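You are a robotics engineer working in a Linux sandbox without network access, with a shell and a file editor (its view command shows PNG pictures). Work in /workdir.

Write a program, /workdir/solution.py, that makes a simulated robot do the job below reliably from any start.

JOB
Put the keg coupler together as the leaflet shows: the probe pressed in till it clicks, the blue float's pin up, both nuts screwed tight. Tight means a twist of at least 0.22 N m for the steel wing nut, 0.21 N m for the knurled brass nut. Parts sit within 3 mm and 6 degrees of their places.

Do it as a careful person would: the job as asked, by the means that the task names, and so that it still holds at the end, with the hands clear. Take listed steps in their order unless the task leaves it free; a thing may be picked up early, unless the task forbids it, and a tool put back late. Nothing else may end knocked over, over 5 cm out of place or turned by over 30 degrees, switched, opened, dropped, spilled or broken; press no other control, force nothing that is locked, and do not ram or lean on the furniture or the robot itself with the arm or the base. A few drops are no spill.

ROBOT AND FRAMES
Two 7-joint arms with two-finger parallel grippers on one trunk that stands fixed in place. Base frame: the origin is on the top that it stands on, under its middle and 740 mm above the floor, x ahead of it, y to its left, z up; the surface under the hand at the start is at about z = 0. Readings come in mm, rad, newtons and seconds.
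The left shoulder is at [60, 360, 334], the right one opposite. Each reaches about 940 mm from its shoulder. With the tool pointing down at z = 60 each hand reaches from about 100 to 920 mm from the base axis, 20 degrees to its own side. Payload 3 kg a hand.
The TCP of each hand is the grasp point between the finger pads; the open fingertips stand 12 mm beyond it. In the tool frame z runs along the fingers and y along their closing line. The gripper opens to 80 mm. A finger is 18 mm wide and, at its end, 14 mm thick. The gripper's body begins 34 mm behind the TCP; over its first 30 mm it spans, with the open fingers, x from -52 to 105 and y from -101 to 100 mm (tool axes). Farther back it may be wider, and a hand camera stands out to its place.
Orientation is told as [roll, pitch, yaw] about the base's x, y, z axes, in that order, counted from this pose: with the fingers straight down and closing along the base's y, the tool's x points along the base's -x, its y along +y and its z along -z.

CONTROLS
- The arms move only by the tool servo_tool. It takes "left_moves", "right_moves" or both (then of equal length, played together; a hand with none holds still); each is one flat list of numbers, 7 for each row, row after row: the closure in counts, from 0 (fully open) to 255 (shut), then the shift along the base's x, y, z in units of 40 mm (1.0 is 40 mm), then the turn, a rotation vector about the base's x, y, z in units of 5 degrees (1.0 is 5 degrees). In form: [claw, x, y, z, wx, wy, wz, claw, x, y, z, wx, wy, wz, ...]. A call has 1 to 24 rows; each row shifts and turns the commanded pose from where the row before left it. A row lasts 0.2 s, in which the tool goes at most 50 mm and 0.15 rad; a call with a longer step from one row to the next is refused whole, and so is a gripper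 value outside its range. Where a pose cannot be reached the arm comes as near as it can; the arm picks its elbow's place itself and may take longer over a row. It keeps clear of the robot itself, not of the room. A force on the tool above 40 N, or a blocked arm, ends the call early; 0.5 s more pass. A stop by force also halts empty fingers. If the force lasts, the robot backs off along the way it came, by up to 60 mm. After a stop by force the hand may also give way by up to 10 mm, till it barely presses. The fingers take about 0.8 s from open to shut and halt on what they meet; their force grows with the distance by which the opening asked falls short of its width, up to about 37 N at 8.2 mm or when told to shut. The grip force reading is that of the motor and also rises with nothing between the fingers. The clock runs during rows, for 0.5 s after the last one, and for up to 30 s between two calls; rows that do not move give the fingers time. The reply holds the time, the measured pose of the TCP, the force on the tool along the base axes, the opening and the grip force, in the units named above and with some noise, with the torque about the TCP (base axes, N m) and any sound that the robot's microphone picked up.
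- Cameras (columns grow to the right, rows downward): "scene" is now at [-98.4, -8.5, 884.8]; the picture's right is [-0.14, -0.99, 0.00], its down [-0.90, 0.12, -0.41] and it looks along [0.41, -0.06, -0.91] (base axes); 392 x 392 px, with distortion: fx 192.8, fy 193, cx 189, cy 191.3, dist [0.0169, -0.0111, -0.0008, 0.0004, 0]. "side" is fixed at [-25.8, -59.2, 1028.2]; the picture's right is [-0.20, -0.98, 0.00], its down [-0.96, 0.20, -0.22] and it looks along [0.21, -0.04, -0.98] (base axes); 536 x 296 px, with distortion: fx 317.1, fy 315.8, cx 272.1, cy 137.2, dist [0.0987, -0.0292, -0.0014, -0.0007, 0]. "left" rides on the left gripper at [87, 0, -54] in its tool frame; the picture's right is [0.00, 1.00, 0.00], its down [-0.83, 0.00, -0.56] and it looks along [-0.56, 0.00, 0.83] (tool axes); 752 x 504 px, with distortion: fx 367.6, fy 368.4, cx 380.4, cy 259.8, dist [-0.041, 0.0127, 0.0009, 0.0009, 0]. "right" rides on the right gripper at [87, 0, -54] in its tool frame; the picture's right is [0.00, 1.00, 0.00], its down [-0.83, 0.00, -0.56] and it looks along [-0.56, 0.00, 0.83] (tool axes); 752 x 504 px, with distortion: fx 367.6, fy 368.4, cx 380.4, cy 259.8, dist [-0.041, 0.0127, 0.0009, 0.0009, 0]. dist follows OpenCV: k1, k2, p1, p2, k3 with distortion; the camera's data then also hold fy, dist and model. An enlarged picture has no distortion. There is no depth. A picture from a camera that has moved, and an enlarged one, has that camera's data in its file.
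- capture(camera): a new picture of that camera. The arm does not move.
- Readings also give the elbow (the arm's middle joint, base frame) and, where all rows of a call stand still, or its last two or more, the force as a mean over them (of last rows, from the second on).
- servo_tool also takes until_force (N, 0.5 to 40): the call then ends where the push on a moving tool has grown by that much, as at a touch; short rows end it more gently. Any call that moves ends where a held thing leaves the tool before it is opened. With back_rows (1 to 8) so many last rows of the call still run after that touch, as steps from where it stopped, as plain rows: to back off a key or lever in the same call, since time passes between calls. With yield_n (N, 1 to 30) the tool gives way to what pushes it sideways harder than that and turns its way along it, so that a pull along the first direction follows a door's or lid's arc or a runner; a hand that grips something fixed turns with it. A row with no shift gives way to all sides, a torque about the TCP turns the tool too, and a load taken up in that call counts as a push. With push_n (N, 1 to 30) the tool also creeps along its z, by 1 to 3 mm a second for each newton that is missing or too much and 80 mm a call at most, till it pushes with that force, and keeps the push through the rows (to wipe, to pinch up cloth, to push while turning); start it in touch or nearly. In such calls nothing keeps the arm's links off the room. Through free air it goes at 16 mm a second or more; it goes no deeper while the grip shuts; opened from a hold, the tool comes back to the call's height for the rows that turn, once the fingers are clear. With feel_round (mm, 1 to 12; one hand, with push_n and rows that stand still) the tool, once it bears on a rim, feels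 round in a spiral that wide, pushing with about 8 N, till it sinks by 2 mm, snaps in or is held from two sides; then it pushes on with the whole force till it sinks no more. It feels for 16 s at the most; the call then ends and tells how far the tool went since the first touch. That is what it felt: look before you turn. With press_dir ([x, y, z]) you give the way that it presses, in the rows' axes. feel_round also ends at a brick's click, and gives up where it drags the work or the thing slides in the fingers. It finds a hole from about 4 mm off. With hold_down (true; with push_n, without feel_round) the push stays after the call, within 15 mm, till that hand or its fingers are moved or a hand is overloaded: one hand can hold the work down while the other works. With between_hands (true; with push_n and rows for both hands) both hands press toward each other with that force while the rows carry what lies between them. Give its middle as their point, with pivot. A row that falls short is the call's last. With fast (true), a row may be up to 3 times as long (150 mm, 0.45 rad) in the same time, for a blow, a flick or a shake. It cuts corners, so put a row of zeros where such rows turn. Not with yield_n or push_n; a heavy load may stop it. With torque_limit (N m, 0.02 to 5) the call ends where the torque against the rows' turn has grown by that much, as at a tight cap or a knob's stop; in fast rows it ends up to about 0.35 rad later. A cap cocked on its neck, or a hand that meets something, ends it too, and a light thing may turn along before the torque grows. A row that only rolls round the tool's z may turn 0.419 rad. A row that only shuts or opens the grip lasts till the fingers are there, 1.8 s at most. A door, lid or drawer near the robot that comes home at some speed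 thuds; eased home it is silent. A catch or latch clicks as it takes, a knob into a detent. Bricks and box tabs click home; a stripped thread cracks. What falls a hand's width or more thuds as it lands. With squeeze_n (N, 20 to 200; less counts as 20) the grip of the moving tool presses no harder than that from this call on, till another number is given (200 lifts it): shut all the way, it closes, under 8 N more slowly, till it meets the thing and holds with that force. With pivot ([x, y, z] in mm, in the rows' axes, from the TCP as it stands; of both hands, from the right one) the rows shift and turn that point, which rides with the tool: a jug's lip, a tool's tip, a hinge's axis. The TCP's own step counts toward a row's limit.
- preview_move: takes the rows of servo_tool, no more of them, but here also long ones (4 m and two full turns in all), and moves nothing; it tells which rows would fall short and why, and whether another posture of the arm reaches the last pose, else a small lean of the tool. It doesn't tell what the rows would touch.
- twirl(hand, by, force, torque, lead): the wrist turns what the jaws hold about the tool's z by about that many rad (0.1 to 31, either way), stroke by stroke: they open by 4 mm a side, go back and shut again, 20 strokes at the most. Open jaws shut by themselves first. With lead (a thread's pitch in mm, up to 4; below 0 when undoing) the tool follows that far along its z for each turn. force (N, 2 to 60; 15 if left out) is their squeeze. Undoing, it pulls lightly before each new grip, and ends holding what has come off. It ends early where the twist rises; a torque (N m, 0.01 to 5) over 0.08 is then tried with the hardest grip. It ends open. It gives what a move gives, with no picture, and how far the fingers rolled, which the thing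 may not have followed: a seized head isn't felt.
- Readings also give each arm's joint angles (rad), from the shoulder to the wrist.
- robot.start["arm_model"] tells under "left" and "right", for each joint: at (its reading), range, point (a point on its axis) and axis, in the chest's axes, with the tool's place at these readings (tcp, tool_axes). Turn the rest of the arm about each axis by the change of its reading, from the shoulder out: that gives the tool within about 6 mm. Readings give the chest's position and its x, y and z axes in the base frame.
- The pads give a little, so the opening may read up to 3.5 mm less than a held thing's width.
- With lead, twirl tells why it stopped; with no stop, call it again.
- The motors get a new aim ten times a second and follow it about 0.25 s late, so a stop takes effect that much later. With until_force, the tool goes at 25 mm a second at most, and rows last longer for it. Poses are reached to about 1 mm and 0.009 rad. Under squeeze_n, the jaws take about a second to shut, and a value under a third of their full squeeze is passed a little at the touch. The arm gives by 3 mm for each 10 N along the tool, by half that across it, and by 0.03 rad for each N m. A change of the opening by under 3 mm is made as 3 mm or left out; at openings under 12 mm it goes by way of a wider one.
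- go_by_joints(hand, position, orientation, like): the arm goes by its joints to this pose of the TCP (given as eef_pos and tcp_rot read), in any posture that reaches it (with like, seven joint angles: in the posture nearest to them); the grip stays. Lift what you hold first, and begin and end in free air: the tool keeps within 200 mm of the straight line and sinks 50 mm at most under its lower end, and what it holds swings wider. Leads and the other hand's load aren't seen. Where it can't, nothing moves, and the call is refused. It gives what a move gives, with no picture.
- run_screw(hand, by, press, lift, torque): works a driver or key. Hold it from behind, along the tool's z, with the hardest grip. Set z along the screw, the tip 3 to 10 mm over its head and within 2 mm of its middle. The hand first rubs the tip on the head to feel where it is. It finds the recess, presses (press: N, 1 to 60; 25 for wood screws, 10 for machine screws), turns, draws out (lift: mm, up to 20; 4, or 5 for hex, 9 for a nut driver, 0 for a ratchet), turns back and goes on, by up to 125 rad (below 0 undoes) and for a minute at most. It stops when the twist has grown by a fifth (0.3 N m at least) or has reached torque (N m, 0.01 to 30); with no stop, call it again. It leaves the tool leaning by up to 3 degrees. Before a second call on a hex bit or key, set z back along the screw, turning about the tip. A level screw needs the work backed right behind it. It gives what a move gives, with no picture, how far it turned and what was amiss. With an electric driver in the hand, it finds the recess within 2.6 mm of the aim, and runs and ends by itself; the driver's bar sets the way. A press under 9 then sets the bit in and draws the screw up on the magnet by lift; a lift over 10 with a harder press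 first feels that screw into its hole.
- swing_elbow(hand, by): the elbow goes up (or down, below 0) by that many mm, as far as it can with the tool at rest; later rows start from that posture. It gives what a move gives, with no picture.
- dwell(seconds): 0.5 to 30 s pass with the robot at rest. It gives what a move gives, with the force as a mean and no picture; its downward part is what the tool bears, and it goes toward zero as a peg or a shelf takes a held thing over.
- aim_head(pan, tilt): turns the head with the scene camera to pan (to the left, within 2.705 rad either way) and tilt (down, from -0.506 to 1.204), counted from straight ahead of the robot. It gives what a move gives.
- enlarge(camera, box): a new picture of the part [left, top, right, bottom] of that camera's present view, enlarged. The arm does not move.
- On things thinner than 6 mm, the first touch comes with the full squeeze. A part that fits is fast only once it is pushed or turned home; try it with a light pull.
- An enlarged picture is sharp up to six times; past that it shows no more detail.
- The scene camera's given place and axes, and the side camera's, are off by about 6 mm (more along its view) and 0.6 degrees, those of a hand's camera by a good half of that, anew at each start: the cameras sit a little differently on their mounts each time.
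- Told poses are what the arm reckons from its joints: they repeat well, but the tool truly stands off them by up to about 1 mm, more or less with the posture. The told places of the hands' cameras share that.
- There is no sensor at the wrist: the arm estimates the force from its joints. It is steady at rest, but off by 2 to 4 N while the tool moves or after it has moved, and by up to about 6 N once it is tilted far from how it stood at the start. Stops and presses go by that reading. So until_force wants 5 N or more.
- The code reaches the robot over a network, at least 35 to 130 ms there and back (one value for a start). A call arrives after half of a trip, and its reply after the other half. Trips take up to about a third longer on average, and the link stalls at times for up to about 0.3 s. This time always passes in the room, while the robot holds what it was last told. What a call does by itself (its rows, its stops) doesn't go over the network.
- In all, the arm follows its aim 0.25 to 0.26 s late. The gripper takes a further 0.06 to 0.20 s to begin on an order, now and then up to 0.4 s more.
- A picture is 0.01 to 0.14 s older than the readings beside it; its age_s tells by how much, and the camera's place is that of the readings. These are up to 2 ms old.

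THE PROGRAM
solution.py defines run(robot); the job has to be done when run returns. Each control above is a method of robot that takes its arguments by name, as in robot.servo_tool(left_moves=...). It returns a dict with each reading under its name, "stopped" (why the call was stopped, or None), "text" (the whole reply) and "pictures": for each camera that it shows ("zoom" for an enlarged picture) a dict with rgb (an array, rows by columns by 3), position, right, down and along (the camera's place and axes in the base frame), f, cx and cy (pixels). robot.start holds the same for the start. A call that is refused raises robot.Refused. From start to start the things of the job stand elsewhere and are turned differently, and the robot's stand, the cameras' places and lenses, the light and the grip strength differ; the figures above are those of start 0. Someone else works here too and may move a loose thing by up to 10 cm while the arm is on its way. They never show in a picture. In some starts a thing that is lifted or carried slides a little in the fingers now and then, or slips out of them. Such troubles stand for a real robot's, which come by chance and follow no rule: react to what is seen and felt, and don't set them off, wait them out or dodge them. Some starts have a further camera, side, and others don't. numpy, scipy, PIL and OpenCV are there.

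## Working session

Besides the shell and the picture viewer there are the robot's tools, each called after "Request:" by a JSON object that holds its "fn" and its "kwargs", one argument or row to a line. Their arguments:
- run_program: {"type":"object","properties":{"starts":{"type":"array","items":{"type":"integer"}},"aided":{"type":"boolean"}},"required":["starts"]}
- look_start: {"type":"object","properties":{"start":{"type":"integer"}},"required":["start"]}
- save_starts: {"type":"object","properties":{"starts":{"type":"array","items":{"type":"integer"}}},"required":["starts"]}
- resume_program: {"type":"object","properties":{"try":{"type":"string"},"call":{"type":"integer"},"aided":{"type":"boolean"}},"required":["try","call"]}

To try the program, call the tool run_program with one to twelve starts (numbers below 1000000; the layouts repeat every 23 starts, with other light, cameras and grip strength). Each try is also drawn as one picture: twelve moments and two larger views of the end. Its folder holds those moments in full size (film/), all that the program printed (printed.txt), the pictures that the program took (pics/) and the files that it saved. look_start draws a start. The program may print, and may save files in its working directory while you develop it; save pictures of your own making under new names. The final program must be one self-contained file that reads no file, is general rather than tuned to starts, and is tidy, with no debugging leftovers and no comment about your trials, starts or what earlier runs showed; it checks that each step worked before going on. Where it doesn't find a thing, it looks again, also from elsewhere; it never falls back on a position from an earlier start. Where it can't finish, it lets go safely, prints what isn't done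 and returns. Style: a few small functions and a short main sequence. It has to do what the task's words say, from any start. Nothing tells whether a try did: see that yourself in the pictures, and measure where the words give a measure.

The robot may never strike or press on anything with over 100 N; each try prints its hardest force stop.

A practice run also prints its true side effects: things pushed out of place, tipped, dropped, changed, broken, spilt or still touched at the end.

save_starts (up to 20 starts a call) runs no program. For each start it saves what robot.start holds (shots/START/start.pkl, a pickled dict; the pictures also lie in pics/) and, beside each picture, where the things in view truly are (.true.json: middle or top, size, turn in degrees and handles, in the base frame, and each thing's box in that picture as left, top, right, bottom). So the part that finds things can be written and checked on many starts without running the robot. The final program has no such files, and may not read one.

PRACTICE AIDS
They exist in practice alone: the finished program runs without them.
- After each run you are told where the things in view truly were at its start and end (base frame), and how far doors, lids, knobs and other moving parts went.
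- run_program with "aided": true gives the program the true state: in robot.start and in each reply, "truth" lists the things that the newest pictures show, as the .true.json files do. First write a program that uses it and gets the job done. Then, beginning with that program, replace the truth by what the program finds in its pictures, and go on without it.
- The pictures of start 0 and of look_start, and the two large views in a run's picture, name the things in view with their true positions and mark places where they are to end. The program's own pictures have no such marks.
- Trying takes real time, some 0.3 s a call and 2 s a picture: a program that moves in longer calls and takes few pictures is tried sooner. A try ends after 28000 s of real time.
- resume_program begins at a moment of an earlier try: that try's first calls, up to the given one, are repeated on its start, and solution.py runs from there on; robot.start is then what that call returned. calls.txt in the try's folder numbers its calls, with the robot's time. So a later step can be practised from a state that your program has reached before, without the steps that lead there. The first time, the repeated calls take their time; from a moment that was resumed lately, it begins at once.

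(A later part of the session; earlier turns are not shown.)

View /tmp/m.png

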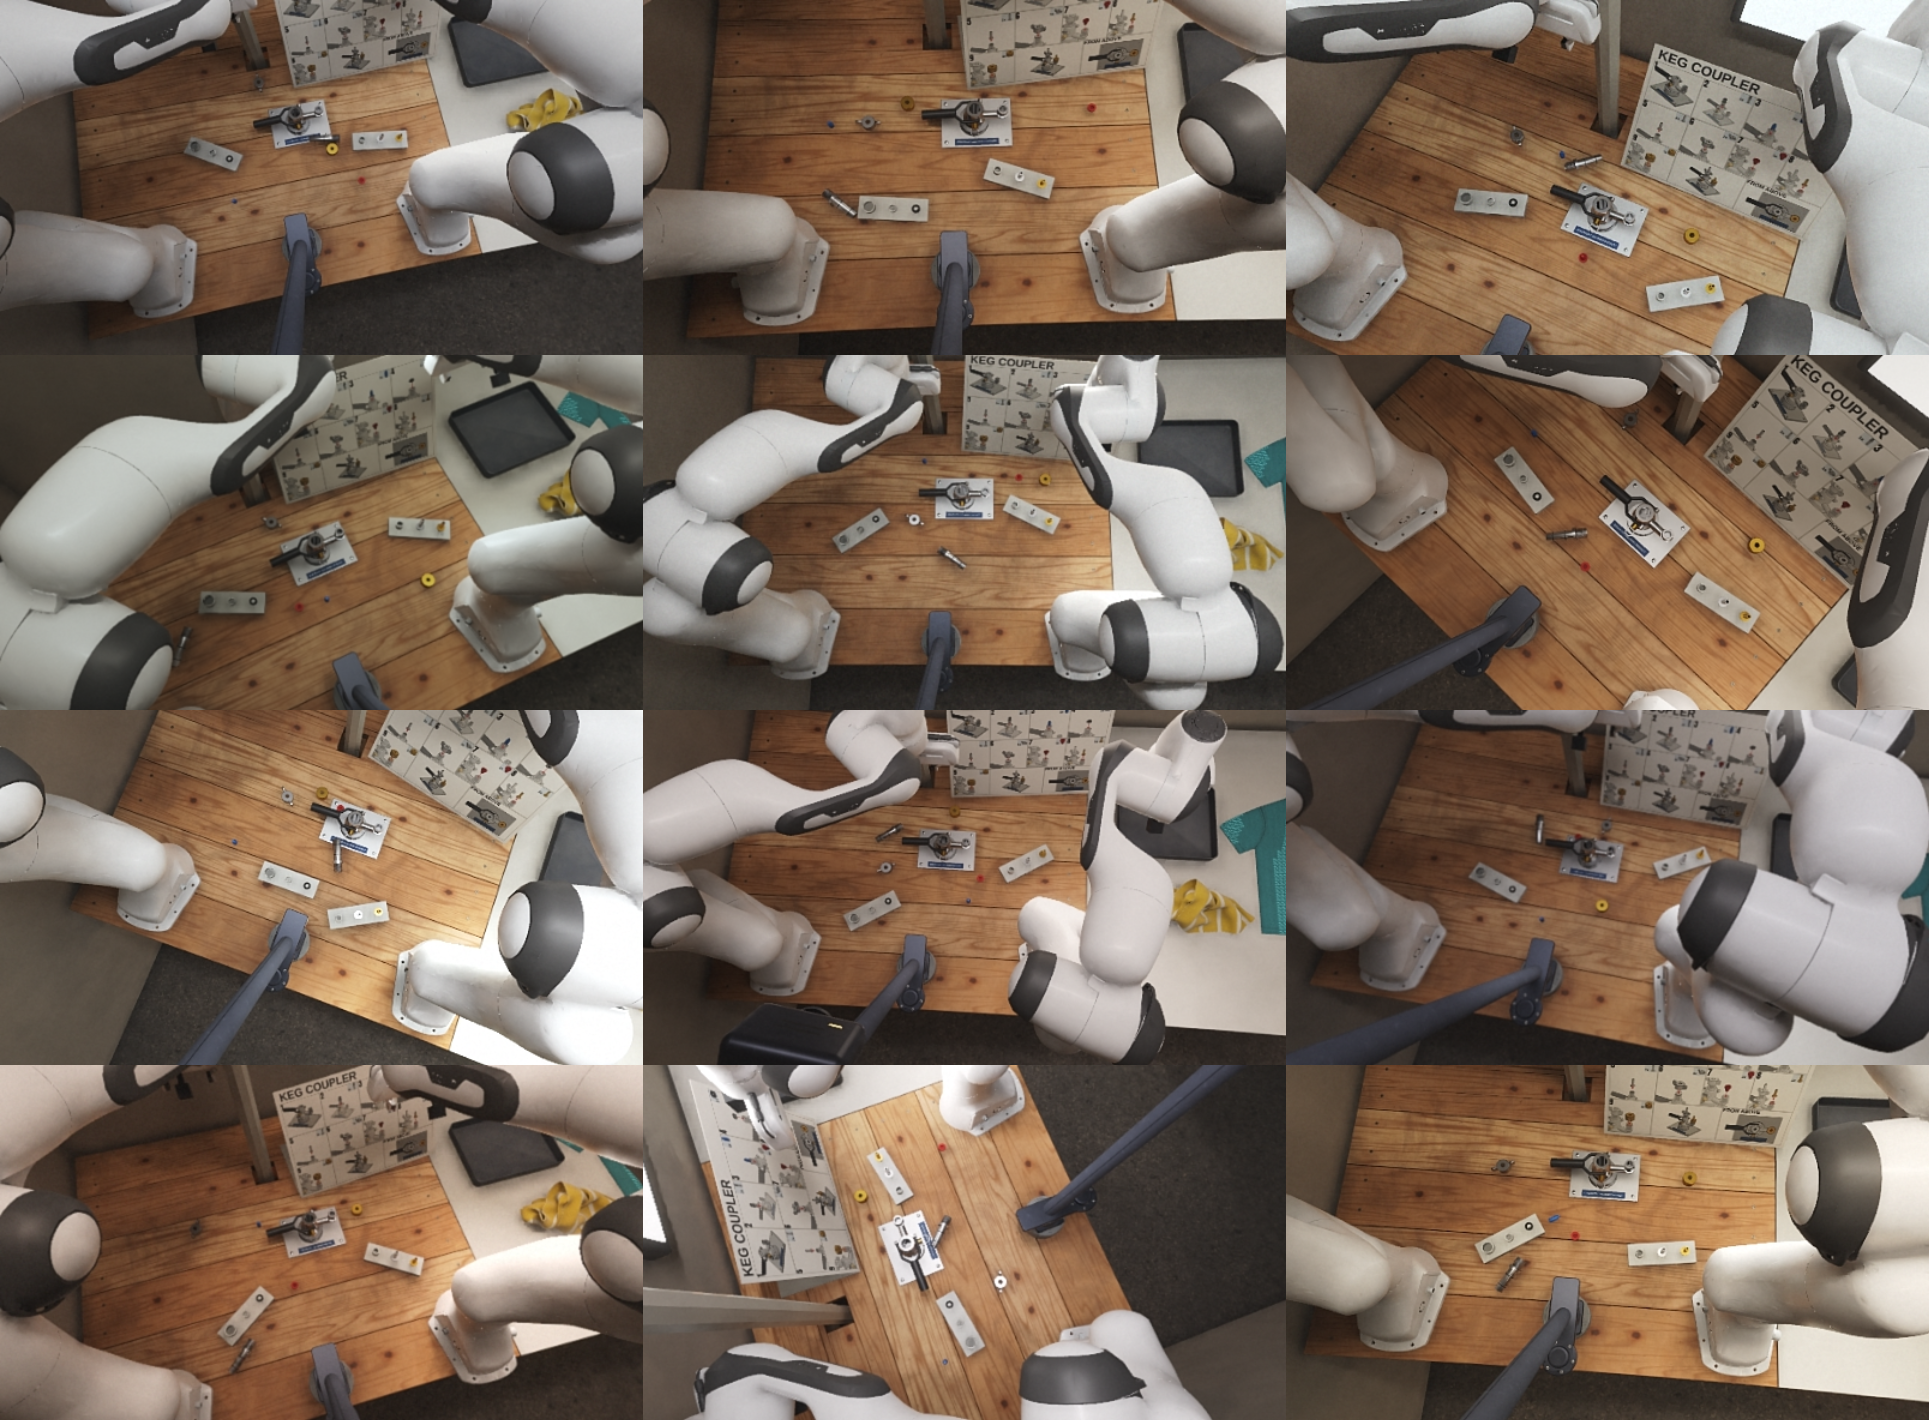

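Request:
{"fn": "save_starts", "kwargs": {
  "starts": [12,13,14,15,16,17,18,19,20,21,22]
}}

```text
shots/12: start.pkl, pics/000_scene.true.json, pics/000_right.true.json, pics/000_left.true.json, pics/000_side.true.json
shots/13: start.pkl, pics/000_scene.true.json, pics/000_right.true.json, pics/000_left.true.json, pics/000_side.true.json
shots/14: start.pkl, pics/000_scene.true.json, pics/000_right.true.json, pics/000_left.true.json, pics/000_side.true.json
shots/15: start.pkl, pics/000_scene.true.json, pics/000_right.true.json, pics/000_left.true.json, pics/000_side.true.json
shots/16: start.pkl, pics/000_scene.true.json, pics/000_right.true.json, pics/000_left.true.json, pics/000_side.true.json
shots/17: start.pkl, pics/000_scene.true.json, pics/000_right.true.json, pics/000_left.true.json, pics/000_side.true.json
shots/18: start.pkl, pics/000_scene.true.json, pics/000_right.true.json, pics/000_left.true.json, pics/000_side.true.json
shots/19: start.pkl, pics/000_scene.true.json, pics/000_right.true.json, pics/000_left.true.json, pics/000_side.true.json
shots/20: start.pkl, pics/000_scene.true.json, pics/000_right.true.json, pics/000_left.true.json, pics/000_side.true.json
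shots/21: start.pkl, pics/000_scene.true.json, pics/000_right.true.json, pics/000_left.true.json, pics/000_side.true.json
shots/22: start.pkl, pics/000_scene.true.json, pics/000_right.true.json, pics/000_left.true.json, pics/000_side.true.json
```

```bash
cd /workdir; python3 -c "
import json,glob,pickle
for s in range(12,23):
    d=json.load(open(f'shots/{s}/pics/000_scene.true.json'))
    st=pickle.load(open(f'shots/{s}/start.pkl','rb'))
    print('start',s, st['left_eef_pos'], st['right_eef_pos'], list(st['pictures']), st['pictures']['scene']['position'])
    for t in d['things']:
        if 'tray' in t['name'] or 'towel' in t['name']: continue
        print('   ',*[v for k,v in t.items() if k not in ('foot_top_z','box','size')])
"
```

```text
start 12 [479.8, 71.6, 319.2] [464.8, -408.2, 329.0] ['scene', 'right', 'left', 'side'] [-100.   -10.5  880.9]
    black seal [279.0, 110.0, 28.0] 76.0 0
    steel hose tail [352.0, -313.0, 43.0] 80.0 0
    red gas valve [419.0, -5.0, 10.0] 123.0 0
    brass hose tail [344.0, -362.0, 39.0] 80.0 0
    steel probe [141.0, -14.0, 13.0] 171.0 86
    steel wing nut [409.0, 201.0, 10.0] -32.0 0
    knurled brass nut [197.0, -57.0, 10.0] -89.0 0
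    leaflet [594.0, -251.0, 133.0] -99.0 0
    gas parts holder [352.0, -313.0, 17.0] -100.0 0
    beer parts holder [291.0, 158.0, 16.0] -104.0 0
start 13 [582.4, 182.1, 364.8] [584.5, -353.9, 387.0] ['scene', 'right', 'left', 'side'] [-97.6   2.  885.1]
    black seal [447.0, 182.0, 28.0] 123.0 0
    steel hose tail [349.0, -314.0, 43.0] 109.0 0
    red gas valve [254.0, 62.0, 10.0] -29.0 0
    brass hose tail [365.0, -361.0, 39.0] 109.0 0
    steel probe [188.0, -88.0, 13.0] -155.0 86
    steel wing nut [282.0, 256.0, 10.0] 113.0 0
    knurled brass nut [261.0, -88.0, 10.0] -69.0 0
    leaflet [670.0, -246.0, 133.0] -92.0 0
    beer parts holder [420.0, 224.0, 16.0] -57.0 0
    gas parts holder [349.0, -314.0, 17.0] -71.0 0
start 14 [563.4, 222.5, 328.3] [573.7, -340.8, 313.7] ['scene', 'right', 'left', 'side'] [-96.3  -8.7 886.6]
    black seal [248.0, 139.0, 28.0] 108.0 0
    steel hose tail [214.0, -195.0, 43.0] 114.0 0
    red gas valve [331.0, -323.0, 10.0] -122.0 0
    brass hose tail [234.0, -241.0, 39.0] 114.0 0
    steel probe [393.0, 141.0, 13.0] 104.0 86
    steel wing nut [208.0, 39.0, 10.0] 68.0 0
    knurled brass nut [360.0, -256.0, 10.0] -40.0 0
    leaflet [586.0, -259.0, 133.0] -88.0 0
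start 15 [407.7, 46.2, 310.1] [501.0, -414.8, 301.5] ['scene', 'right', 'left', 'side'] [-99.4  -8.2 884.1]
    blue check float [381.0, 113.0, 13.0] 179.0 0
    black seal [232.0, 186.0, 28.0] 81.0 0
    steel hose tail [286.0, -316.0, 43.0] 102.0 0
    red gas valve [397.0, -267.0, 10.0] -14.0 0
    brass hose tail [296.0, -365.0, 39.0] 102.0 0
    steel probe [333.0, 221.0, 13.0] 175.0 86
    steel wing nut [163.0, 35.0, 10.0] -46.0 0
    knurled brass nut [406.0, -130.0, 10.0] 87.0 0
    leaflet [558.0, -243.0, 133.0] -88.0 0
    gas parts holder [286.0, -316.0, 17.0] -78.0 0
    beer parts holder [239.0, 235.0, 16.0] -99.0 0
start 16 [531.5, 153.7, 292.2] [512.8, -273.8, 324.3] ['scene', 'right', 'left', 'side'] [-97.7   2.8 885. ]
    steel hose tail [200.0, -247.0, 43.0] 103.0 0
    red gas valve [298.0, -241.0, 10.0] 161.0 0
    brass hose tail [212.0, -296.0, 39.0] 103.0 0
    steel probe [261.0, 88.0, 13.0] -77.0 86
    steel wing nut [165.0, 138.0, 10.0] -149.0 0
    knurled brass nut [437.0, -40.0, 10.0] 180.0 0
    leaflet [596.0, -237.0, 133.0] -87.0 0
    beer parts holder [300.0, 233.0, 16.0] -99.0 0
    gas parts holder [200.0, -247.0, 17.0] -77.0 0
start 17 [407.7, 47.7, 283.3] [393.7, -441.5, 387.1] ['scene', 'right', 'left', 'side'] [-96.5  -2.8 885.9]
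    black seal [259.0, 183.0, 28.0] 104.0 0
    steel hose tail [130.0, -150.0, 43.0] 105.0 0
    red gas valve [290.0, -235.0, 10.0] 149.0 0
    brass hose tail [143.0, -199.0, 39.0] 105.0 0
    steel probe [174.0, 205.0, 13.0] 56.0 86
    steel wing nut [235.0, -193.0, 10.0] -116.0 0
    knurled brass nut [337.0, -273.0, 10.0] 90.0 0
    beer parts holder [247.0, 232.0, 16.0] -76.0 0
    leaflet [603.0, -253.0, 133.0] -82.0 0
    gas parts holder [130.0, -150.0, 17.0] -75.0 0
start 18 [410.4, 13.3, 357.2] [448.0, -491.0, 339.5] ['scene', 'right', 'left', 'side'] [-99.9  -2.7 883.3]
    black seal [211.0, 151.0, 28.0] 76.0 0
    steel hose tail [291.0, -301.0, 43.0] 96.0 0
    red gas valve [374.0, -235.0, 10.0] -155.0 0
    brass hose tail [296.0, -350.0, 39.0] 96.0 0
    steel probe [436.0, 88.0, 13.0] 16.0 86
    steel wing nut [20.0, 155.0, 10.0] 118.0 0
    knurled brass nut [190.0, -89.0, 10.0] -172.0 0
    leaflet [599.0, -235.0, 133.0] -87.0 0
    gas parts holder [291.0, -301.0, 17.0] -84.0 0
    beer parts holder [223.0, 200.0, 16.0] -104.0 0
start 19 [484.5, -25.7, 299.6] [393.7, -508.2, 378.3] ['scene', 'right', 'left', 'side'] [-98.4 -18.8 886.7]
    black seal [127.0, 10.0, 28.0] 79.0 0
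    steel hose tail [161.0, -210.0, 43.0] 82.0 0
    red gas valve [206.0, 60.0, 10.0] -152.0 0
    brass hose tail [154.0, -260.0, 39.0] 82.0 0
    steel probe [343.0, 125.0, 13.0] -3.0 86
    steel wing nut [428.0, -24.0, 10.0] 110.0 0
    knurled brass nut [212.0, -41.0, 10.0] 117.0 0
    leaflet [598.0, -240.0, 133.0] -94.0 0
start 20 [410.3, 17.4, 299.1] [557.5, -381.8, 326.0] ['scene', 'right', 'left', 'side'] [-90.3  -7.  891.8]
    steel hose tail [165.0, -224.0, 43.0] 89.0 0
    red gas valve [368.0, -182.0, 10.0] -76.0 0
    brass hose tail [164.0, -274.0, 39.0] 89.0 0
    steel probe [380.0, 92.0, 13.0] 68.0 86
    steel wing nut [143.0, 27.0, 10.0] 140.0 0
    knurled brass nut [233.0, -168.0, 10.0] -50.0 0
    leaflet [609.0, -237.0, 133.0] -88.0 0
    beer parts holder [246.0, 166.0, 16.0] -72.0 0
    gas parts holder [165.0, -224.0, 17.0] -91.0 0
start 21 [408.0, 44.9, 352.0] [480.3, -468.7, 315.2] ['scene', 'right', 'left', 'side'] [-97.4   1.7 885.3]
    blue check float [166.0, 213.0, 13.0] 151.0 0
    black seal [134.0, 62.0, 28.0] 98.0 0
    steel hose tail [295.0, -271.0, 43.0] 75.0 0
    red gas valve [381.0, -250.0, 10.0] 33.0 0
    brass hose tail [282.0, -320.0, 39.0] 75.0 0
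    steel probe [389.0, 46.0, 15.0] 109.0 95
    steel wing nut [220.0, -61.0, 10.0] 158.0 0
    knurled brass nut [110.0, -51.0, 10.0] 70.0 0
    leaflet [585.0, -264.0, 133.0] -83.0 0
    gas parts holder [295.0, -271.0, 17.0] -105.0 0
    beer parts holder [127.0, 111.0, 16.0] -82.0 0
start 22 [538.7, 215.1, 312.7] [613.6, -289.8, 379.5] ['scene', 'right', 'left', 'side'] [-95.    1.3 887.3]
    steel hose tail [205.0, -163.0, 43.0] 117.0 0
    red gas valve [367.0, -170.0, 10.0] 125.0 0
    brass hose tail [228.0, -207.0, 39.0] 117.0 0
    steel probe [472.0, -74.0, 13.0] 14.0 86
    steel wing nut [417.0, 252.0, 10.0] -175.0 0
    knurled brass nut [509.0, 29.0, 10.0] 51.0 0
    leaflet [643.0, -248.0, 133.0] -96.0 0
    beer parts holder [248.0, 96.0, 16.0] -67.0 0
```

```bash
mkdir -p /workdir/dev; cd /workdir; cat > dev/lib0.py <<'EOF'
import numpy as np, cv2, pickle, json
from scipy.spatial.transform import Rotation as Rot
R0 = np.diag([-1.0, 1.0, -1.0])
def rpy(r=0,p=0,y=0):
    return Rot.from_euler('xyz',[r,p,y],degrees=True).as_matrix() @ R0
class Arm:
    def __init__(s, robot, name):
        s.robot, s.name = robot, name
        s.claw = 0
        s.take(robot.start)
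    def take(s, r):
        s.r = r
        n = s.name
        s.p = np.array(r[n+'_eef_pos'],float)
        s.R = Rot.from_euler('xyz', r[n+'_tcp_rot']).as_matrix() @ R0
        return r
    def rows(s, rows, **kw):
        r = s.robot.servo_tool(**{s.name+'_moves':[float(v) for row in rows for v in row]}, **kw)
        return s.take(r)
    def goto(s, p, R=None, claw=None, step=40, **kw):
        if claw is not None: s.claw = claw
        R = s.R if R is None else R
        d = np.array(p,float)-s.p
        w = Rot.from_matrix(R @ s.R.T).as_rotvec()
        n = int(max(1, np.ceil(np.linalg.norm(d)/step), np.ceil(np.linalg.norm(w)/0.14)))
        rows = [[s.claw,*(d/n/40),*(np.degrees(w)/n/5)]]*n
        for i in range(0,n,24):
            r = s.rows(rows[i:i+24], **kw)
            if r['stopped']: print('STOPPED', r['stopped']); break
        return r
EOF
cat dev/lib0.py > solution.py; cat >> solution.py <<'EOF'
def run(robot):
    L, R = Arm(robot,'left'), Arm(robot,'right')
    r = R.goto([400,-260,300], rpy(0,-30,0))
    print(r['text']); print(r.keys(), r['pictures'].keys())
    r = robot.capture(camera='right')
    print(r['text'])
    for box in ([60,60,400,290],[350,60,690,290],[60,220,400,450],[350,220,690,450]):
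        r = robot.enlarge(camera='right', box=box)
    print(r['text'])
    print({k:(v if k!='rgb' else v.shape) for k,v in r['pictures']['zoom'].items()})
    print(r.get('truth'))
    r = robot.enlarge(camera='scene', box=[120,150,260,250])
    print({k:(v if k!='rgb' else v.shape) for k,v in r['pictures']['zoom'].items()})
    print(r.get('truth'))
EOF
```

```text
(no output)
```

Request:
{"fn": "run_program", "kwargs": {
  "starts": [0],
  "aided": true
}}

```text
start 0: the program ran to its end; ended at 3 s after 7 calls; force stops 0; side effects: none; picture: runs/004_start0/film.png
truly, at the start (base frame, mm): steel hose tail middle [236.0, -261.0, 43.0], turned 81.0 degrees; red gas valve middle [136.0, -187.0, 10.0], turned 71.0 degrees; brass hose tail middle [228.0, -310.0, 39.0], turned 81.0 degrees; steel probe middle [269.0, -114.0, 20.0], turned -5.0 degrees; steel wing nut middle [469.0, 35.0, 10.0], turned -178.0 degrees; knurled brass nut middle [238.0, -128.0, 10.0], turned -143.0 degrees; leaflet middle [541.0, -266.0, 133.0], turned -88.0 degrees; beer parts holder middle [290.0, 189.0, 16.0], turned -122.0 degrees; gas parts holder middle [236.0, -261.0, 17.0], turned -99.0 degrees
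truly, at the end (base frame, mm): blue check float middle [150.0, 154.0, 13.0], turned 175.0 degrees; black seal middle [263.0, 147.0, 28.0], turned 58.0 degrees; steel hose tail middle [236.0, -261.0, 43.0], turned 81.0 degrees; red gas valve middle [136.0, -187.0, 10.0], turned 71.0 degrees; brass hose tail middle [228.0, -310.0, 39.0], turned 81.0 degrees; steel probe middle [269.0, -114.0, 20.0], turned -5.0 degrees; steel wing nut middle [469.0, 35.0, 10.0], turned -178.0 degrees; knurled brass nut middle [238.0, -128.0, 10.0], turned -143.0 degrees; leaflet middle [541.0, -266.0, 133.0], turned -88.0 degrees; gas parts holder middle [236.0, -261.0, 17.0], turned -99.0 degrees; beer parts holder middle [290.0, 189.0, 16.0], turned -122.0 degrees
g nut', 'centre': [469.0, 35.0, 10.0], 'size': [57.0, 30.0, 20.0], 'yaw': -178.0, 'tilt': 0, 'foot_top_z': [0.0, 20.0]}, {'name': 'knurled brass nut', 'centre': [238.0, -128.0, 10.0], 'size': [31.0, 31.0, 20.0], 'yaw': -143.0, 'tilt': 0, 'foot_top_z': [0.0, 20.0]}, {'name': 'leaflet', 'centre': [541.0, -266.0, 133.0], 'size': [420.0, 193.0, 265.0], 'yaw': -88.0, 'tilt': 0, 'foot_top_z': [0.0, 265.0]}, {'name': 'gas parts holder', 'centre': [236.0, -261.0, 17.0], 'size': [150.0, 50.0, 34.0], 'yaw': -99.0, 'tilt': 0, 'foot_top_z': [0.0, 34.0]}, {'name': 'beer parts holder', 'centre': [290.0, 189.0, 16.0], 'size': [150.0, 50.0, 32.0], 'yaw': -122.0, 'tilt': 0, 'foot_top_z': [0.0, 32.0]}]
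{'position': array([-98.4,  -8.5, 884.8]), 'right': array([-0.1364, -0.9907,  0.    ]), 'down': array([-0.9032,  0.1244, -0.4109]), 'along': array([ 0.407 , -0.056 , -0.9117]), 'f': 541.1, 'cx': 193.3, 'cy': 171.6, 'age_s': 0.038, 'rgb': (392, 392, 3)}
[{'name': 'blue check float', 'centre': [150.0, 154.0, 13.0], 'size': [11.0, 11.0, 26.0], 'yaw': 175.0, 'tilt': 0, 'foot_top_z': [0.0, 26.0]}, {'name': 'black seal', 'centre': [263.0, 147.0, 28.0], 'size': [18.0, 18.0, 5.0], 'yaw': 58.0, 'tilt': 0, 'foot_top_z': [25.0, 30.0]}, {'name': 'steel hose tail', 'centre': [236.0, -261.0, 43.0], 'size': [20.0, 20.0, 44.0], 'yaw': 81.0, 'tilt': 0, 'foot_top_z': [21.0, 65.0]}, {'name': 'red gas valve', 'centre': [136.0, -187.0, 10.0], 'size': [19.0, 19.0, 20.0], 'yaw': 71.0, 'tilt': 0, 'foot_top_z': [0.0, 20.0]}, {'name': 'brass hose tail', 'centre': [228.0, -310.0, 39.0], 'size': [20.0, 20.0, 38.0], 'yaw': 81.0, 'tilt': 0, 'foot_top_z': [21.0, 58.0]}, {'name': 'steel probe', 'centre': [269.0, -114.0, 20.0], 'size': [28.0, 28.0, 84.0], 'yaw': -5.0, 'tilt': 87, 'foot_top_z': [-1.0, 41.0]}, {'name': 'steel wing nut', 'centre': [469.0, 35.0, 10.0], 'size': [57.0, 30.0, 20.0], 'yaw': -178.0, 'tilt': 0, 'foot_top_z': [0.0, 20.0]}, {'name': 'knurled brass nut', 'centre': [238.0, -128.0, 10.0], 'size': [31.0, 31.0, 20.0], 'yaw': -143.0, 'tilt': 0, 'foot_top_z': [0.0, 20.0]}, {'name': 'leaflet', 'centre': [541.0, -266.0, 133.0], 'size': [420.0, 193.0, 265.0], 'yaw': -88.0, 'tilt': 0, 'foot_top_z': [0.0, 265.0]}, {'name': 'gas parts holder', 'centre': [236.0, -261.0, 17.0], 'size': [150.0, 50.0, 34.0], 'yaw': -99.0, 'tilt': 0, 'foot_top_z': [0.0, 34.0]}, {'name': 'beer parts holder', 'centre': [290.0, 189.0, 16.0], 'size': [150.0, 50.0, 32.0], 'yaw': -122.0, 'tilt': 0, 'foot_top_z': [0.0, 32.0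]}]
```

```bash
cd /workdir/runs/004_start0; ls -R .; cut -c1-600 printed.txt; cat calls.txt
```

```text
.:
calls.txt
film
film.png
pics
printed.txt
solution.py

./film:
00_0s.png
01_0s.png
02_0s.png
03_0s.png
04_0s.png
05_0s.png
06_3s.png
07_3s.png
08_3s.png
09_3s.png
10_3s.png
11_3s.png

./pics:
000_left.json
000_left.png
000_right.json
000_right.png
000_scene.json
000_scene.png
000_side.json
000_side.png
002_right.json
002_right.png
003_zoom.json
003_zoom.png
004_zoom.json
004_zoom.png
005_zoom.json
005_zoom.png
006_zoom.json
006_zoom.png
007_zoom.json
007_zoom.png
time_s: 2.0
left_eef_pos: [478.9, 77.7, 307.4]
left_tcp_rot: [0.0, 0.0, 0.0]
left_wrist_force: [0.1, 0.1, -0.7]
left_moment: [0.05, 0.1, 0.01]
left_width: 80.0
left_grip_force: 0.2
left_joint angles: [0.504, -0.099, 0.086, 2.251, 0.01, 0.99, 0.585]
left_elbow: [100.9, 329.1, 656.7]
right_eef_pos: [399.9, -260.9, 300.3]
right_tcp_rot: [0.004, -0.525, 0.0]
right_wrist_force: [-2.4, 2.8, -2.1]
right_moment: [-0.36, -0.22, 0.03]
right_width: 80.0
right_grip_force: 0.1
right_joint angles: [-0.07, -0.901, 0.565, 3.033, 0.534, 0.469, -0.009]
right_elbow: [-141.1, -302.2, 584.9]
right joints allow a turn about the tool's z of: [2.443, -3.665]
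chest position: [-0.3, -0.2, 333.8]
chest axes: [[1.0, 0.0, 0.0], [0.0, 1.0, 0.0001], [0.0, -0.0001, 1.0]]
head pan, tilt: [-0.136, 1.147]
dict_keys(['stopped', 'text', 'time_s', 'left_eef_pos', 'left_tcp_rot', 'left_wrist_force', 'left_moment', 'left_width', 'left_grip_force', 'left_joint angles', 'left_elbow', 'right_eef_pos', 'right_tcp_rot', 'right_wrist_force', 'right_moment', 'right_width', 'right_grip_force', 'right_joint angles', 'right_elbow', "right joints allow a turn about the tool's z of", 'chest position', 'chest axes', 'head pan, tilt', 'truth', 'pictures']) dict_keys([])
taken
2.14 times; it has an f, cx and cy of its own
{'position': array([ 297.9, -260.1,  304.1]), 'right': array([-0.0027,  1.    ,  0.0034]), 'down': array([ 0.4351, -0.0019,  0.9003]), 'along': array([ 0.9003,  0.0039, -0.4351]), 'f': 785.9, 'cx': 69.3, 'cy': 87.3, 'age_s': 0.046, 'rgb': (503, 752, 3)}
[{'name': 'steel hose tail', 'centre': [236.0, -261.0, 43.0], 'size': [20.0, 20.0, 44.0], 'yaw': 81.0, 'tilt': 0, 'foot_top_z': [21.0, 65.0]}, {'name': 'red gas valve', 'centre': [136.0, -187.0, 10.0], 'size': [19.0, 19.0, 20.0], 'yaw': 71.0, 'tilt': 0, 'foot_top_z': [0.0, 20.0]}, {'name': 'brass hose tail', 'centre': [228.0, -310.0, 39.0], 'size': [20.0, 20.0, 38.0], 'yaw': 81.0, 'tilt': 0, 'foot_top_z': [21.0, 58.0]}, {'name': 'steel probe', 'centre': [269.0, -114.0, 20.0], 'size': [28.0, 28.0, 84.0], 'yaw': -5.0, 'tilt': 87, 'foot_top_z': [-1.0, 41.0]}, {'name': 'steel wing nut', 'centre': 
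{'position': array([-98.4,  -8.5, 884.8]), 'right': array([-0.1364, -0.9907,  0.    ]), 'down': array([-0.9032,  0.1244, -0.4109]), 'along': array([ 0.407 , -0.056 , -0.9117]), 'f': 541.1, 'cx': 193.3, 'cy': 171.6, 'age_s': 0.038, 'rgb': (392, 392, 3)}
[{'name': 'blue check float', 'centre': [150.0, 154.0, 13.0], 'size': [11.0, 11.0, 26.0], 'yaw': 175.0, 'tilt': 0, 'foot_top_z': [0.0, 26.0]}, {'name': 'black seal', 'centre': [263.0, 147.0, 28.0], 'size': [18.0, 18.0, 5.0], 'yaw': 58.0, 'tilt': 0, 'foot_top_z': [25.0, 30.0]}, {'name': 'steel hose tail', 'centre': [236.0, -261.0, 43.0], 'size': [20.0, 20.0, 44.0], 'yaw': 81.0, 'tilt': 0, 'foot_top_z': [21.0, 65.0]}, {'name': 'red gas valve', 'centre': [136.0, -187.0, 10.0], 'size': [19.0, 19.0, 20.0], 'yaw': 71.0, 'tilt': 0, 'foot_top_z': [0.0, 20.0]}, {'name': 'brass hose tail', 'centre': [22
1 2.0 s servo_tool
2 2.1 s capture
3 2.2 s enlarge
4 2.4 s enlarge
5 2.5 s enlarge
6 2.7 s enlarge
7 2.8 s enlarge
```

View /workdir/runs/004_start0/film.png

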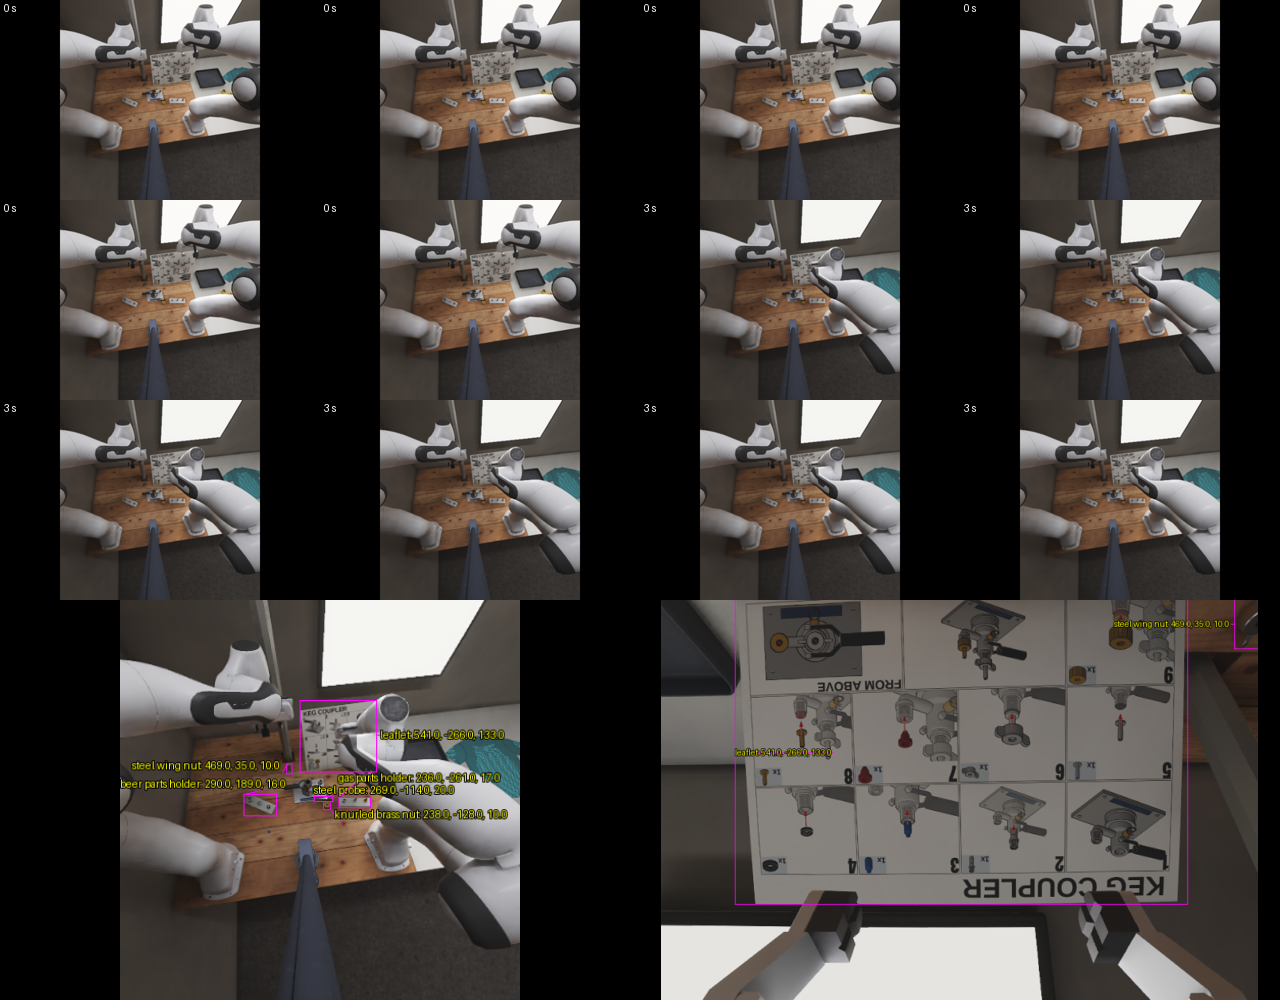

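```bash
cd /workdir; cat >> dev/lib0.py <<'EOF'
def proj(c, P):
    d = np.asarray(P,float)-c['position']
    x,y = d@c['right']/(d@c['along']), d@c['down']/(d@c['along'])
    if 'dist' in c:
        k1,k2,p1,p2,k3 = c['dist']; r2=x*x+y*y; k=1+k1*r2+k2*r2*r2+k3*r2**3
        x,y = x*k+2*p1*x*y+p2*(r2+2*x*x), y*k+p1*(r2+2*y*y)+2*p2*x*y
    return np.stack([c['cx']+c['f']*x, c['cy']+c.get('fy',c['f'])*y],-1)
def handcam(A, base):
    R=A.R
    c=dict(base); c['position']=A.p+R@[87,0,-54]; c['right']=R@[0,1,0]; c['down']=R@[-.8267,0,-.5625]; c['along']=R@[-.5625,0,.8267]
    return c
def zoom(robot, A, P, half):
    c=handcam(A, robot.start['pictures'][A.name])
    u,v=proj(c,P); h=half*c['f']/((np.array(P)-c['position'])@c['along'])
    return robot.enlarge(camera=A.name, box=[int(max(0,u-1.5*h)),int(max(0,v-h)),int(min(752,u+1.5*h)),int(min(504,v+h))])
def aim(A, P, R, dist):
    al=R@[-.5625,0,.8267]
    return A.goto(np.array(P)-al*dist-R@[87,0,-54], R)
EOF
cat dev/lib0.py > solution.py; cat >> solution.py <<'EOF'
def run(robot):
    L, R = Arm(robot,'left'), Arm(robot,'right')
    r = R.goto([400,-260,290], rpy(0,-22,0))
    r = robot.capture(camera='right')
    for z in (205,125,42):
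        for y in (-112,-214,-316,-418):
            x = 447+z*0.5 - (y+266)*0.035*-1
            zoom(robot,R,[x,y,z],48)
    R.goto([400,-460,330], rpy(0,0,0))
    L.goto([350,50,330], rpy(0,0,0))
    C=[330,-65,50]
    aim(L,C,rpy(0,0,0),230); robot.capture(camera='left'); zoom(robot,L,C,70)
    aim(L,C,rpy(0,30,0),260); robot.capture(camera='left'); zoom(robot,L,C,70)
    aim(L,C,rpy(0,0,-60),230); robot.capture(camera='left'); zoom(robot,L,C,70)
    L.goto(L.p+[0,0,60])
    for P,h in (([269,-114,20],40),([238,-128,10],25),([236,-261,40],55)):
        zoom(robot,L,P,h)
    L.goto([330,160,250],rpy(0,0,0))
    aim(L,[290,189,20],rpy(0,0,0),200); robot.capture(camera='left'); zoom(robot,L,[290,189,20],50)
    print(L.r['text'])
EOF
```

```text
(no output)
```

Request:
{"fn": "run_program", "kwargs": {
  "starts": [0]
}}

```text
start 0: the program ran to its end; ended at 20 s after 33 calls; force stops 0; side effects: none; picture: runs/005_start0/film.png
truly, at the start (base frame, mm): steel hose tail middle [236.0, -261.0, 43.0], turned 81.0 degrees; red gas valve middle [136.0, -187.0, 10.0], turned 71.0 degrees; brass hose tail middle [228.0, -310.0, 39.0], turned 81.0 degrees; steel probe middle [269.0, -114.0, 20.0], turned -5.0 degrees; steel wing nut middle [469.0, 35.0, 10.0], turned -178.0 degrees; knurled brass nut middle [238.0, -128.0, 10.0], turned -143.0 degrees; leaflet middle [541.0, -266.0, 133.0], turned -88.0 degrees; beer parts holder middle [290.0, 189.0, 16.0], turned -122.0 degrees; gas parts holder middle [236.0, -261.0, 17.0], turned -99.0 degrees
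truly, at the end (base frame, mm): black seal middle [263.0, 147.0, 28.0], turned 58.0 degrees; steel hose tail middle [236.0, -261.0, 43.0], turned 81.0 degrees; red gas valve middle [136.0, -187.0, 10.0], turned 71.0 degrees; brass hose tail middle [228.0, -310.0, 39.0], turned 81.0 degrees; steel probe middle [269.0, -114.0, 20.0], turned -5.0 degrees; steel wing nut middle [469.0, 35.0, 10.0], turned -178.0 degrees; knurled brass nut middle [238.0, -128.0, 10.0], turned -143.0 degrees; beer parts holder middle [290.0, 189.0, 16.0], turned -122.0 degrees; leaflet middle [541.0, -266.0, 133.0], turned -88.0 degrees; black linen tray middle [440.0, -660.0, 18.0], turned -90.0 degrees; gas parts holder middle [236.0, -261.0, 17.0], turned -99.0 degrees; yellow tea towel middle [208.0, -726.0, 25.0], its own corners [[201.0, -689.0, 1.0], [239.0, -615.0, 13.0], [174.0, -676.0, 1.0], [172.0, -875.0, 1.0]], 21% lying open
time_s: 19.4
left_eef_pos: [264.7, 189.2, 131.4]
left_tcp_rot: [0.005, 0.0, 0.003]
left_wrist_force: [0.6, -0.1, 0.2]
left_moment: [0.08, 0.0, -0.03]
left_width: 80.0
left_grip_force: 0.1
left_joint angles: [-0.22, -0.911, 1.328, 3.032, 1.243, 0.941, -0.08]
left_elbow: [-154.1, 230.0, 543.0]
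right_eef_pos: [399.8, -459.9, 330.0]
right_tcp_rot: [0.005, -0.003, -0.004]
right_wrist_force: [-1.3, -1.0, -1.4]
right_moment: [0.02, 0.0, 0.09]
right_width: 80.0
right_grip_force: 0.0
right_joint angles: [-0.091, -0.62, -0.183, 2.658, -0.113, 1.096, -0.185]
right_elbow: [-59.0, -364.0, 638.1]
left joints allow a turn about the tool's z of: [3.491, -2.094]
chest position: [-0.3, -0.2, 333.8]
chest axes: [[1.0, 0.0001, 0.0], [-0.0001, 1.0, 0.0], [0.0, 0.0, 1.0]]
head pan, tilt: [-0.136, 1.147]
```

```bash
cd /workdir/runs/005_start0; ls pics/*.png; cat > /workdir/dev/mont.py <<'EOF'
import sys,cv2,numpy as np
def mont(files,cols,w,rot=False,out='/tmp/m.png',gain=1.0):
    ims=[]
    for f in files:
        i=cv2.imread(f) if isinstance(f,str) else f
        if rot: i=i[::-1,::-1]
        i=cv2.resize(i,(w,int(w*i.shape[0]/i.shape[1])),interpolation=cv2.INTER_AREA if w<i.shape[1] else cv2.INTER_CUBIC)
        i=np.clip(i*gain,0,255).astype(np.uint8)
        if isinstance(f,str): cv2.putText(i,'/'.join(f.split('/')[-1:])[:-4],(3,14),0,0.45,(0,255,255),1)
        ims.append(i)
    h=max(i.shape[0] for i in ims)
    ims=[np.pad(i,((0,h-i.shape[0]),(0,0),(0,0))) for i in ims]
    while len(ims)%cols: ims.append(ims[0]*0)
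    cv2.imwrite(out,np.vstack([np.hstack(ims[k:k+cols]) for k in range(0,len(ims),cols)]))
if __name__=='__main__':
    a=sys.argv[1:]
    rot='-r' in a; a=[x for x in a if x!='-r']
    gain=1.0; out='/tmp/m.png'
    if '-g' in a: k=a.index('-g'); gain=float(a[k+1]); del a[k:k+2]
    if '-o' in a: k=a.index('-o'); out=a[k+1]; del a[k:k+2]
    mont(a[2:],int(a[0]),int(a[1]),rot,out,gain)
EOF
python3 /workdir/dev/mont.py -r -g 1.5 3 640 pics/00[3-8]_zoom.png -o /tmp/m1.png;  python3 /workdir/dev/mont.py -r -g 1.5 3 640 pics/009_zoom.png pics/01[0-4]_zoom.png -o /tmp/m2.png
```

```text
pics/000_left.png
pics/000_right.png
pics/000_scene.png
pics/000_side.png
pics/002_right.png
pics/003_zoom.png
pics/004_zoom.png
pics/005_zoom.png
pics/006_zoom.png
pics/007_zoom.png
pics/008_zoom.png
pics/009_zoom.png
pics/010_zoom.png
pics/011_zoom.png
pics/012_zoom.png
pics/013_zoom.png
pics/014_zoom.png
pics/019_left.png
pics/020_zoom.png
pics/022_left.png
pics/024_zoom.png
pics/026_left.png
pics/027_zoom.png
pics/029_zoom.png
pics/030_zoom.png
pics/031_zoom.png
pics/035_left.png
pics/036_zoom.png
```

View /tmp/m1.png

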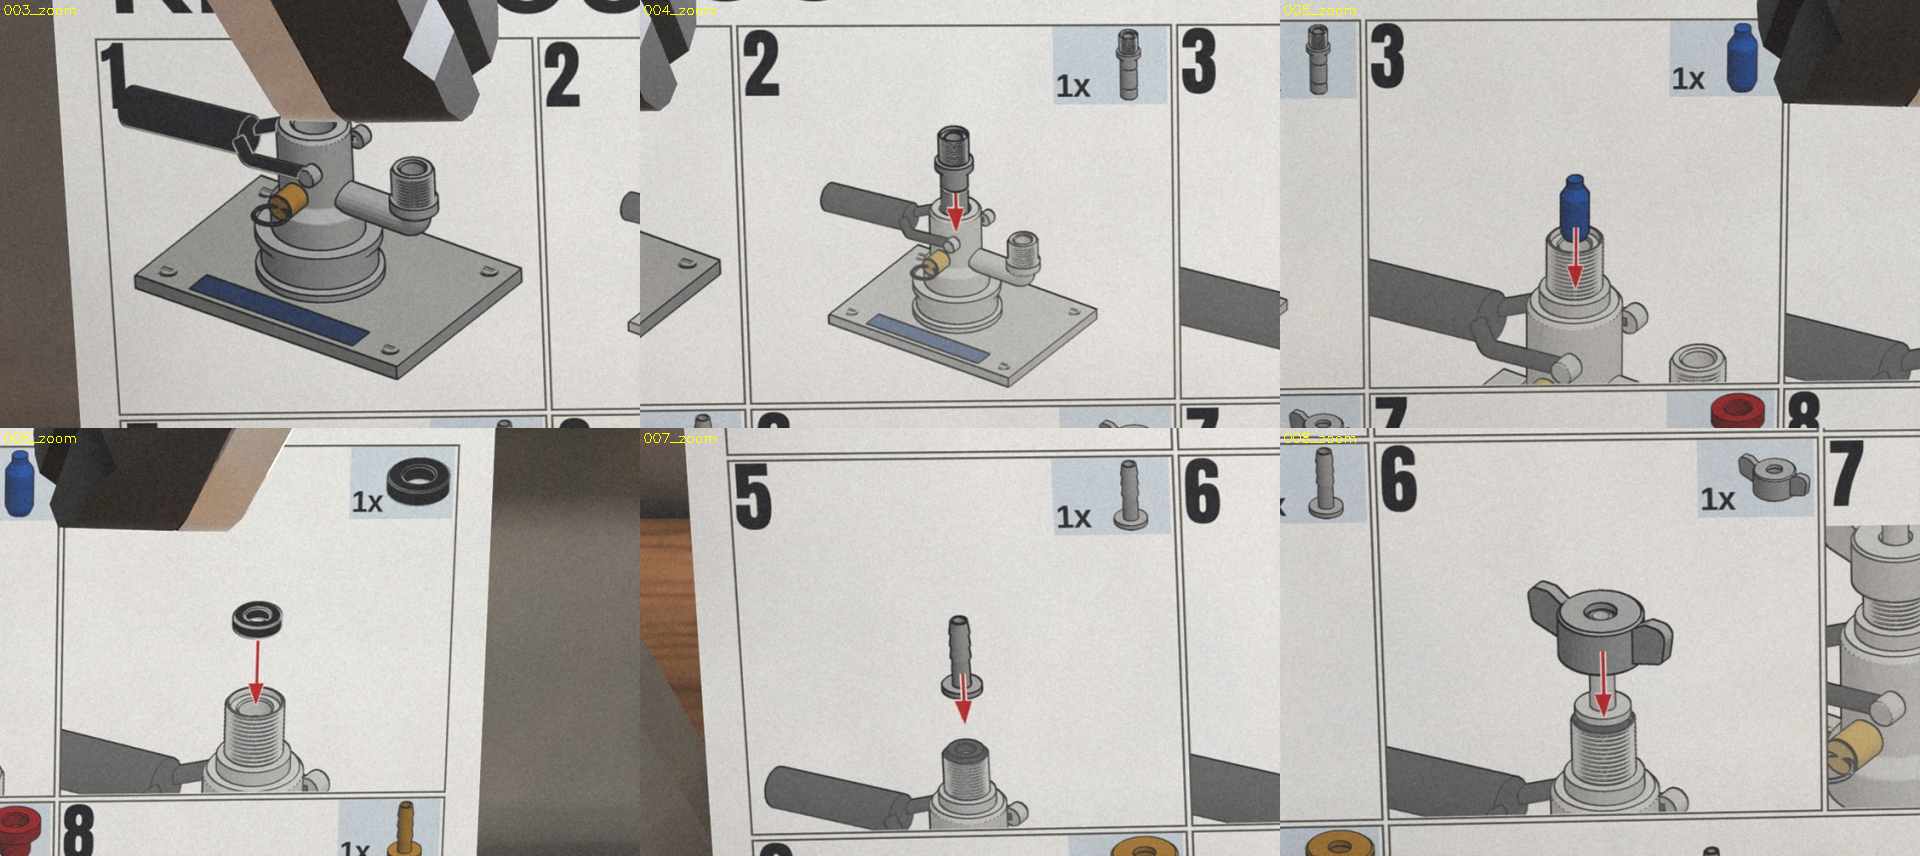

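View /tmp/m2.png

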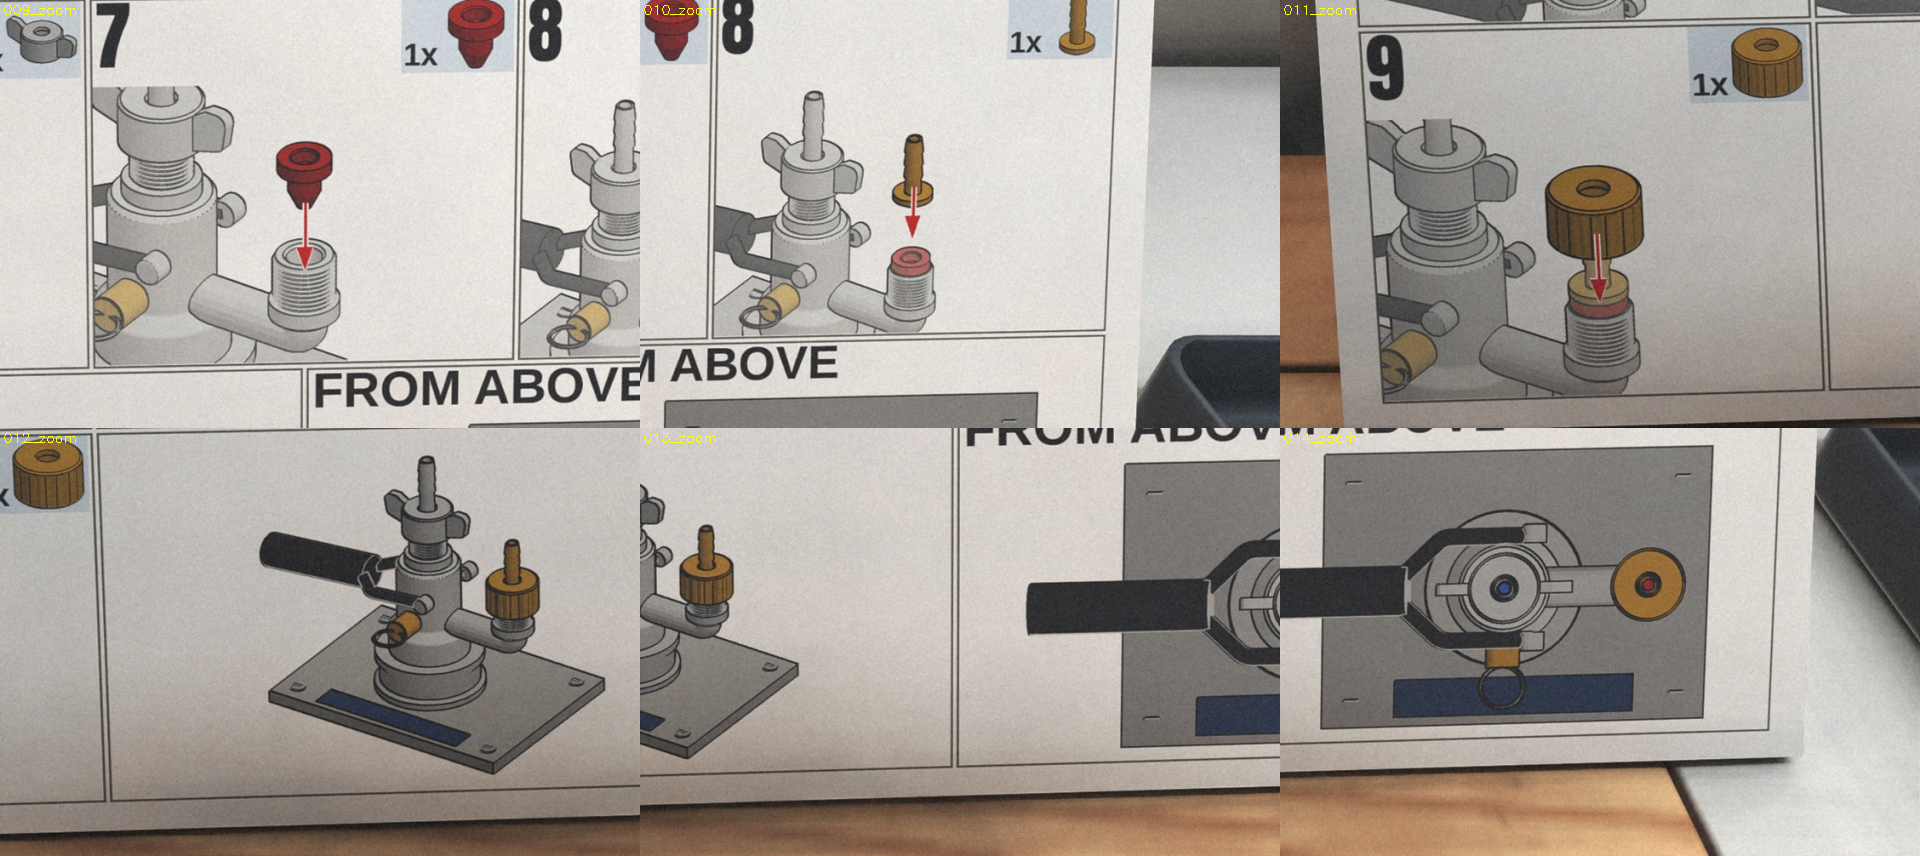

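```bash
cd /workdir/runs/005_start0; python3 /workdir/dev/mont.py -r 2 752 pics/019_left.png pics/020_zoom.png pics/022_left.png pics/024_zoom.png pics/026_left.png pics/027_zoom.png -o /tmp/m1.png;  python3 /workdir/dev/mont.py -r 2 752 pics/029_zoom.png pics/030_zoom.png pics/031_zoom.png pics/035_left.png pics/036_zoom.png -o /tmp/m2.png
```

```text
(no output)
```

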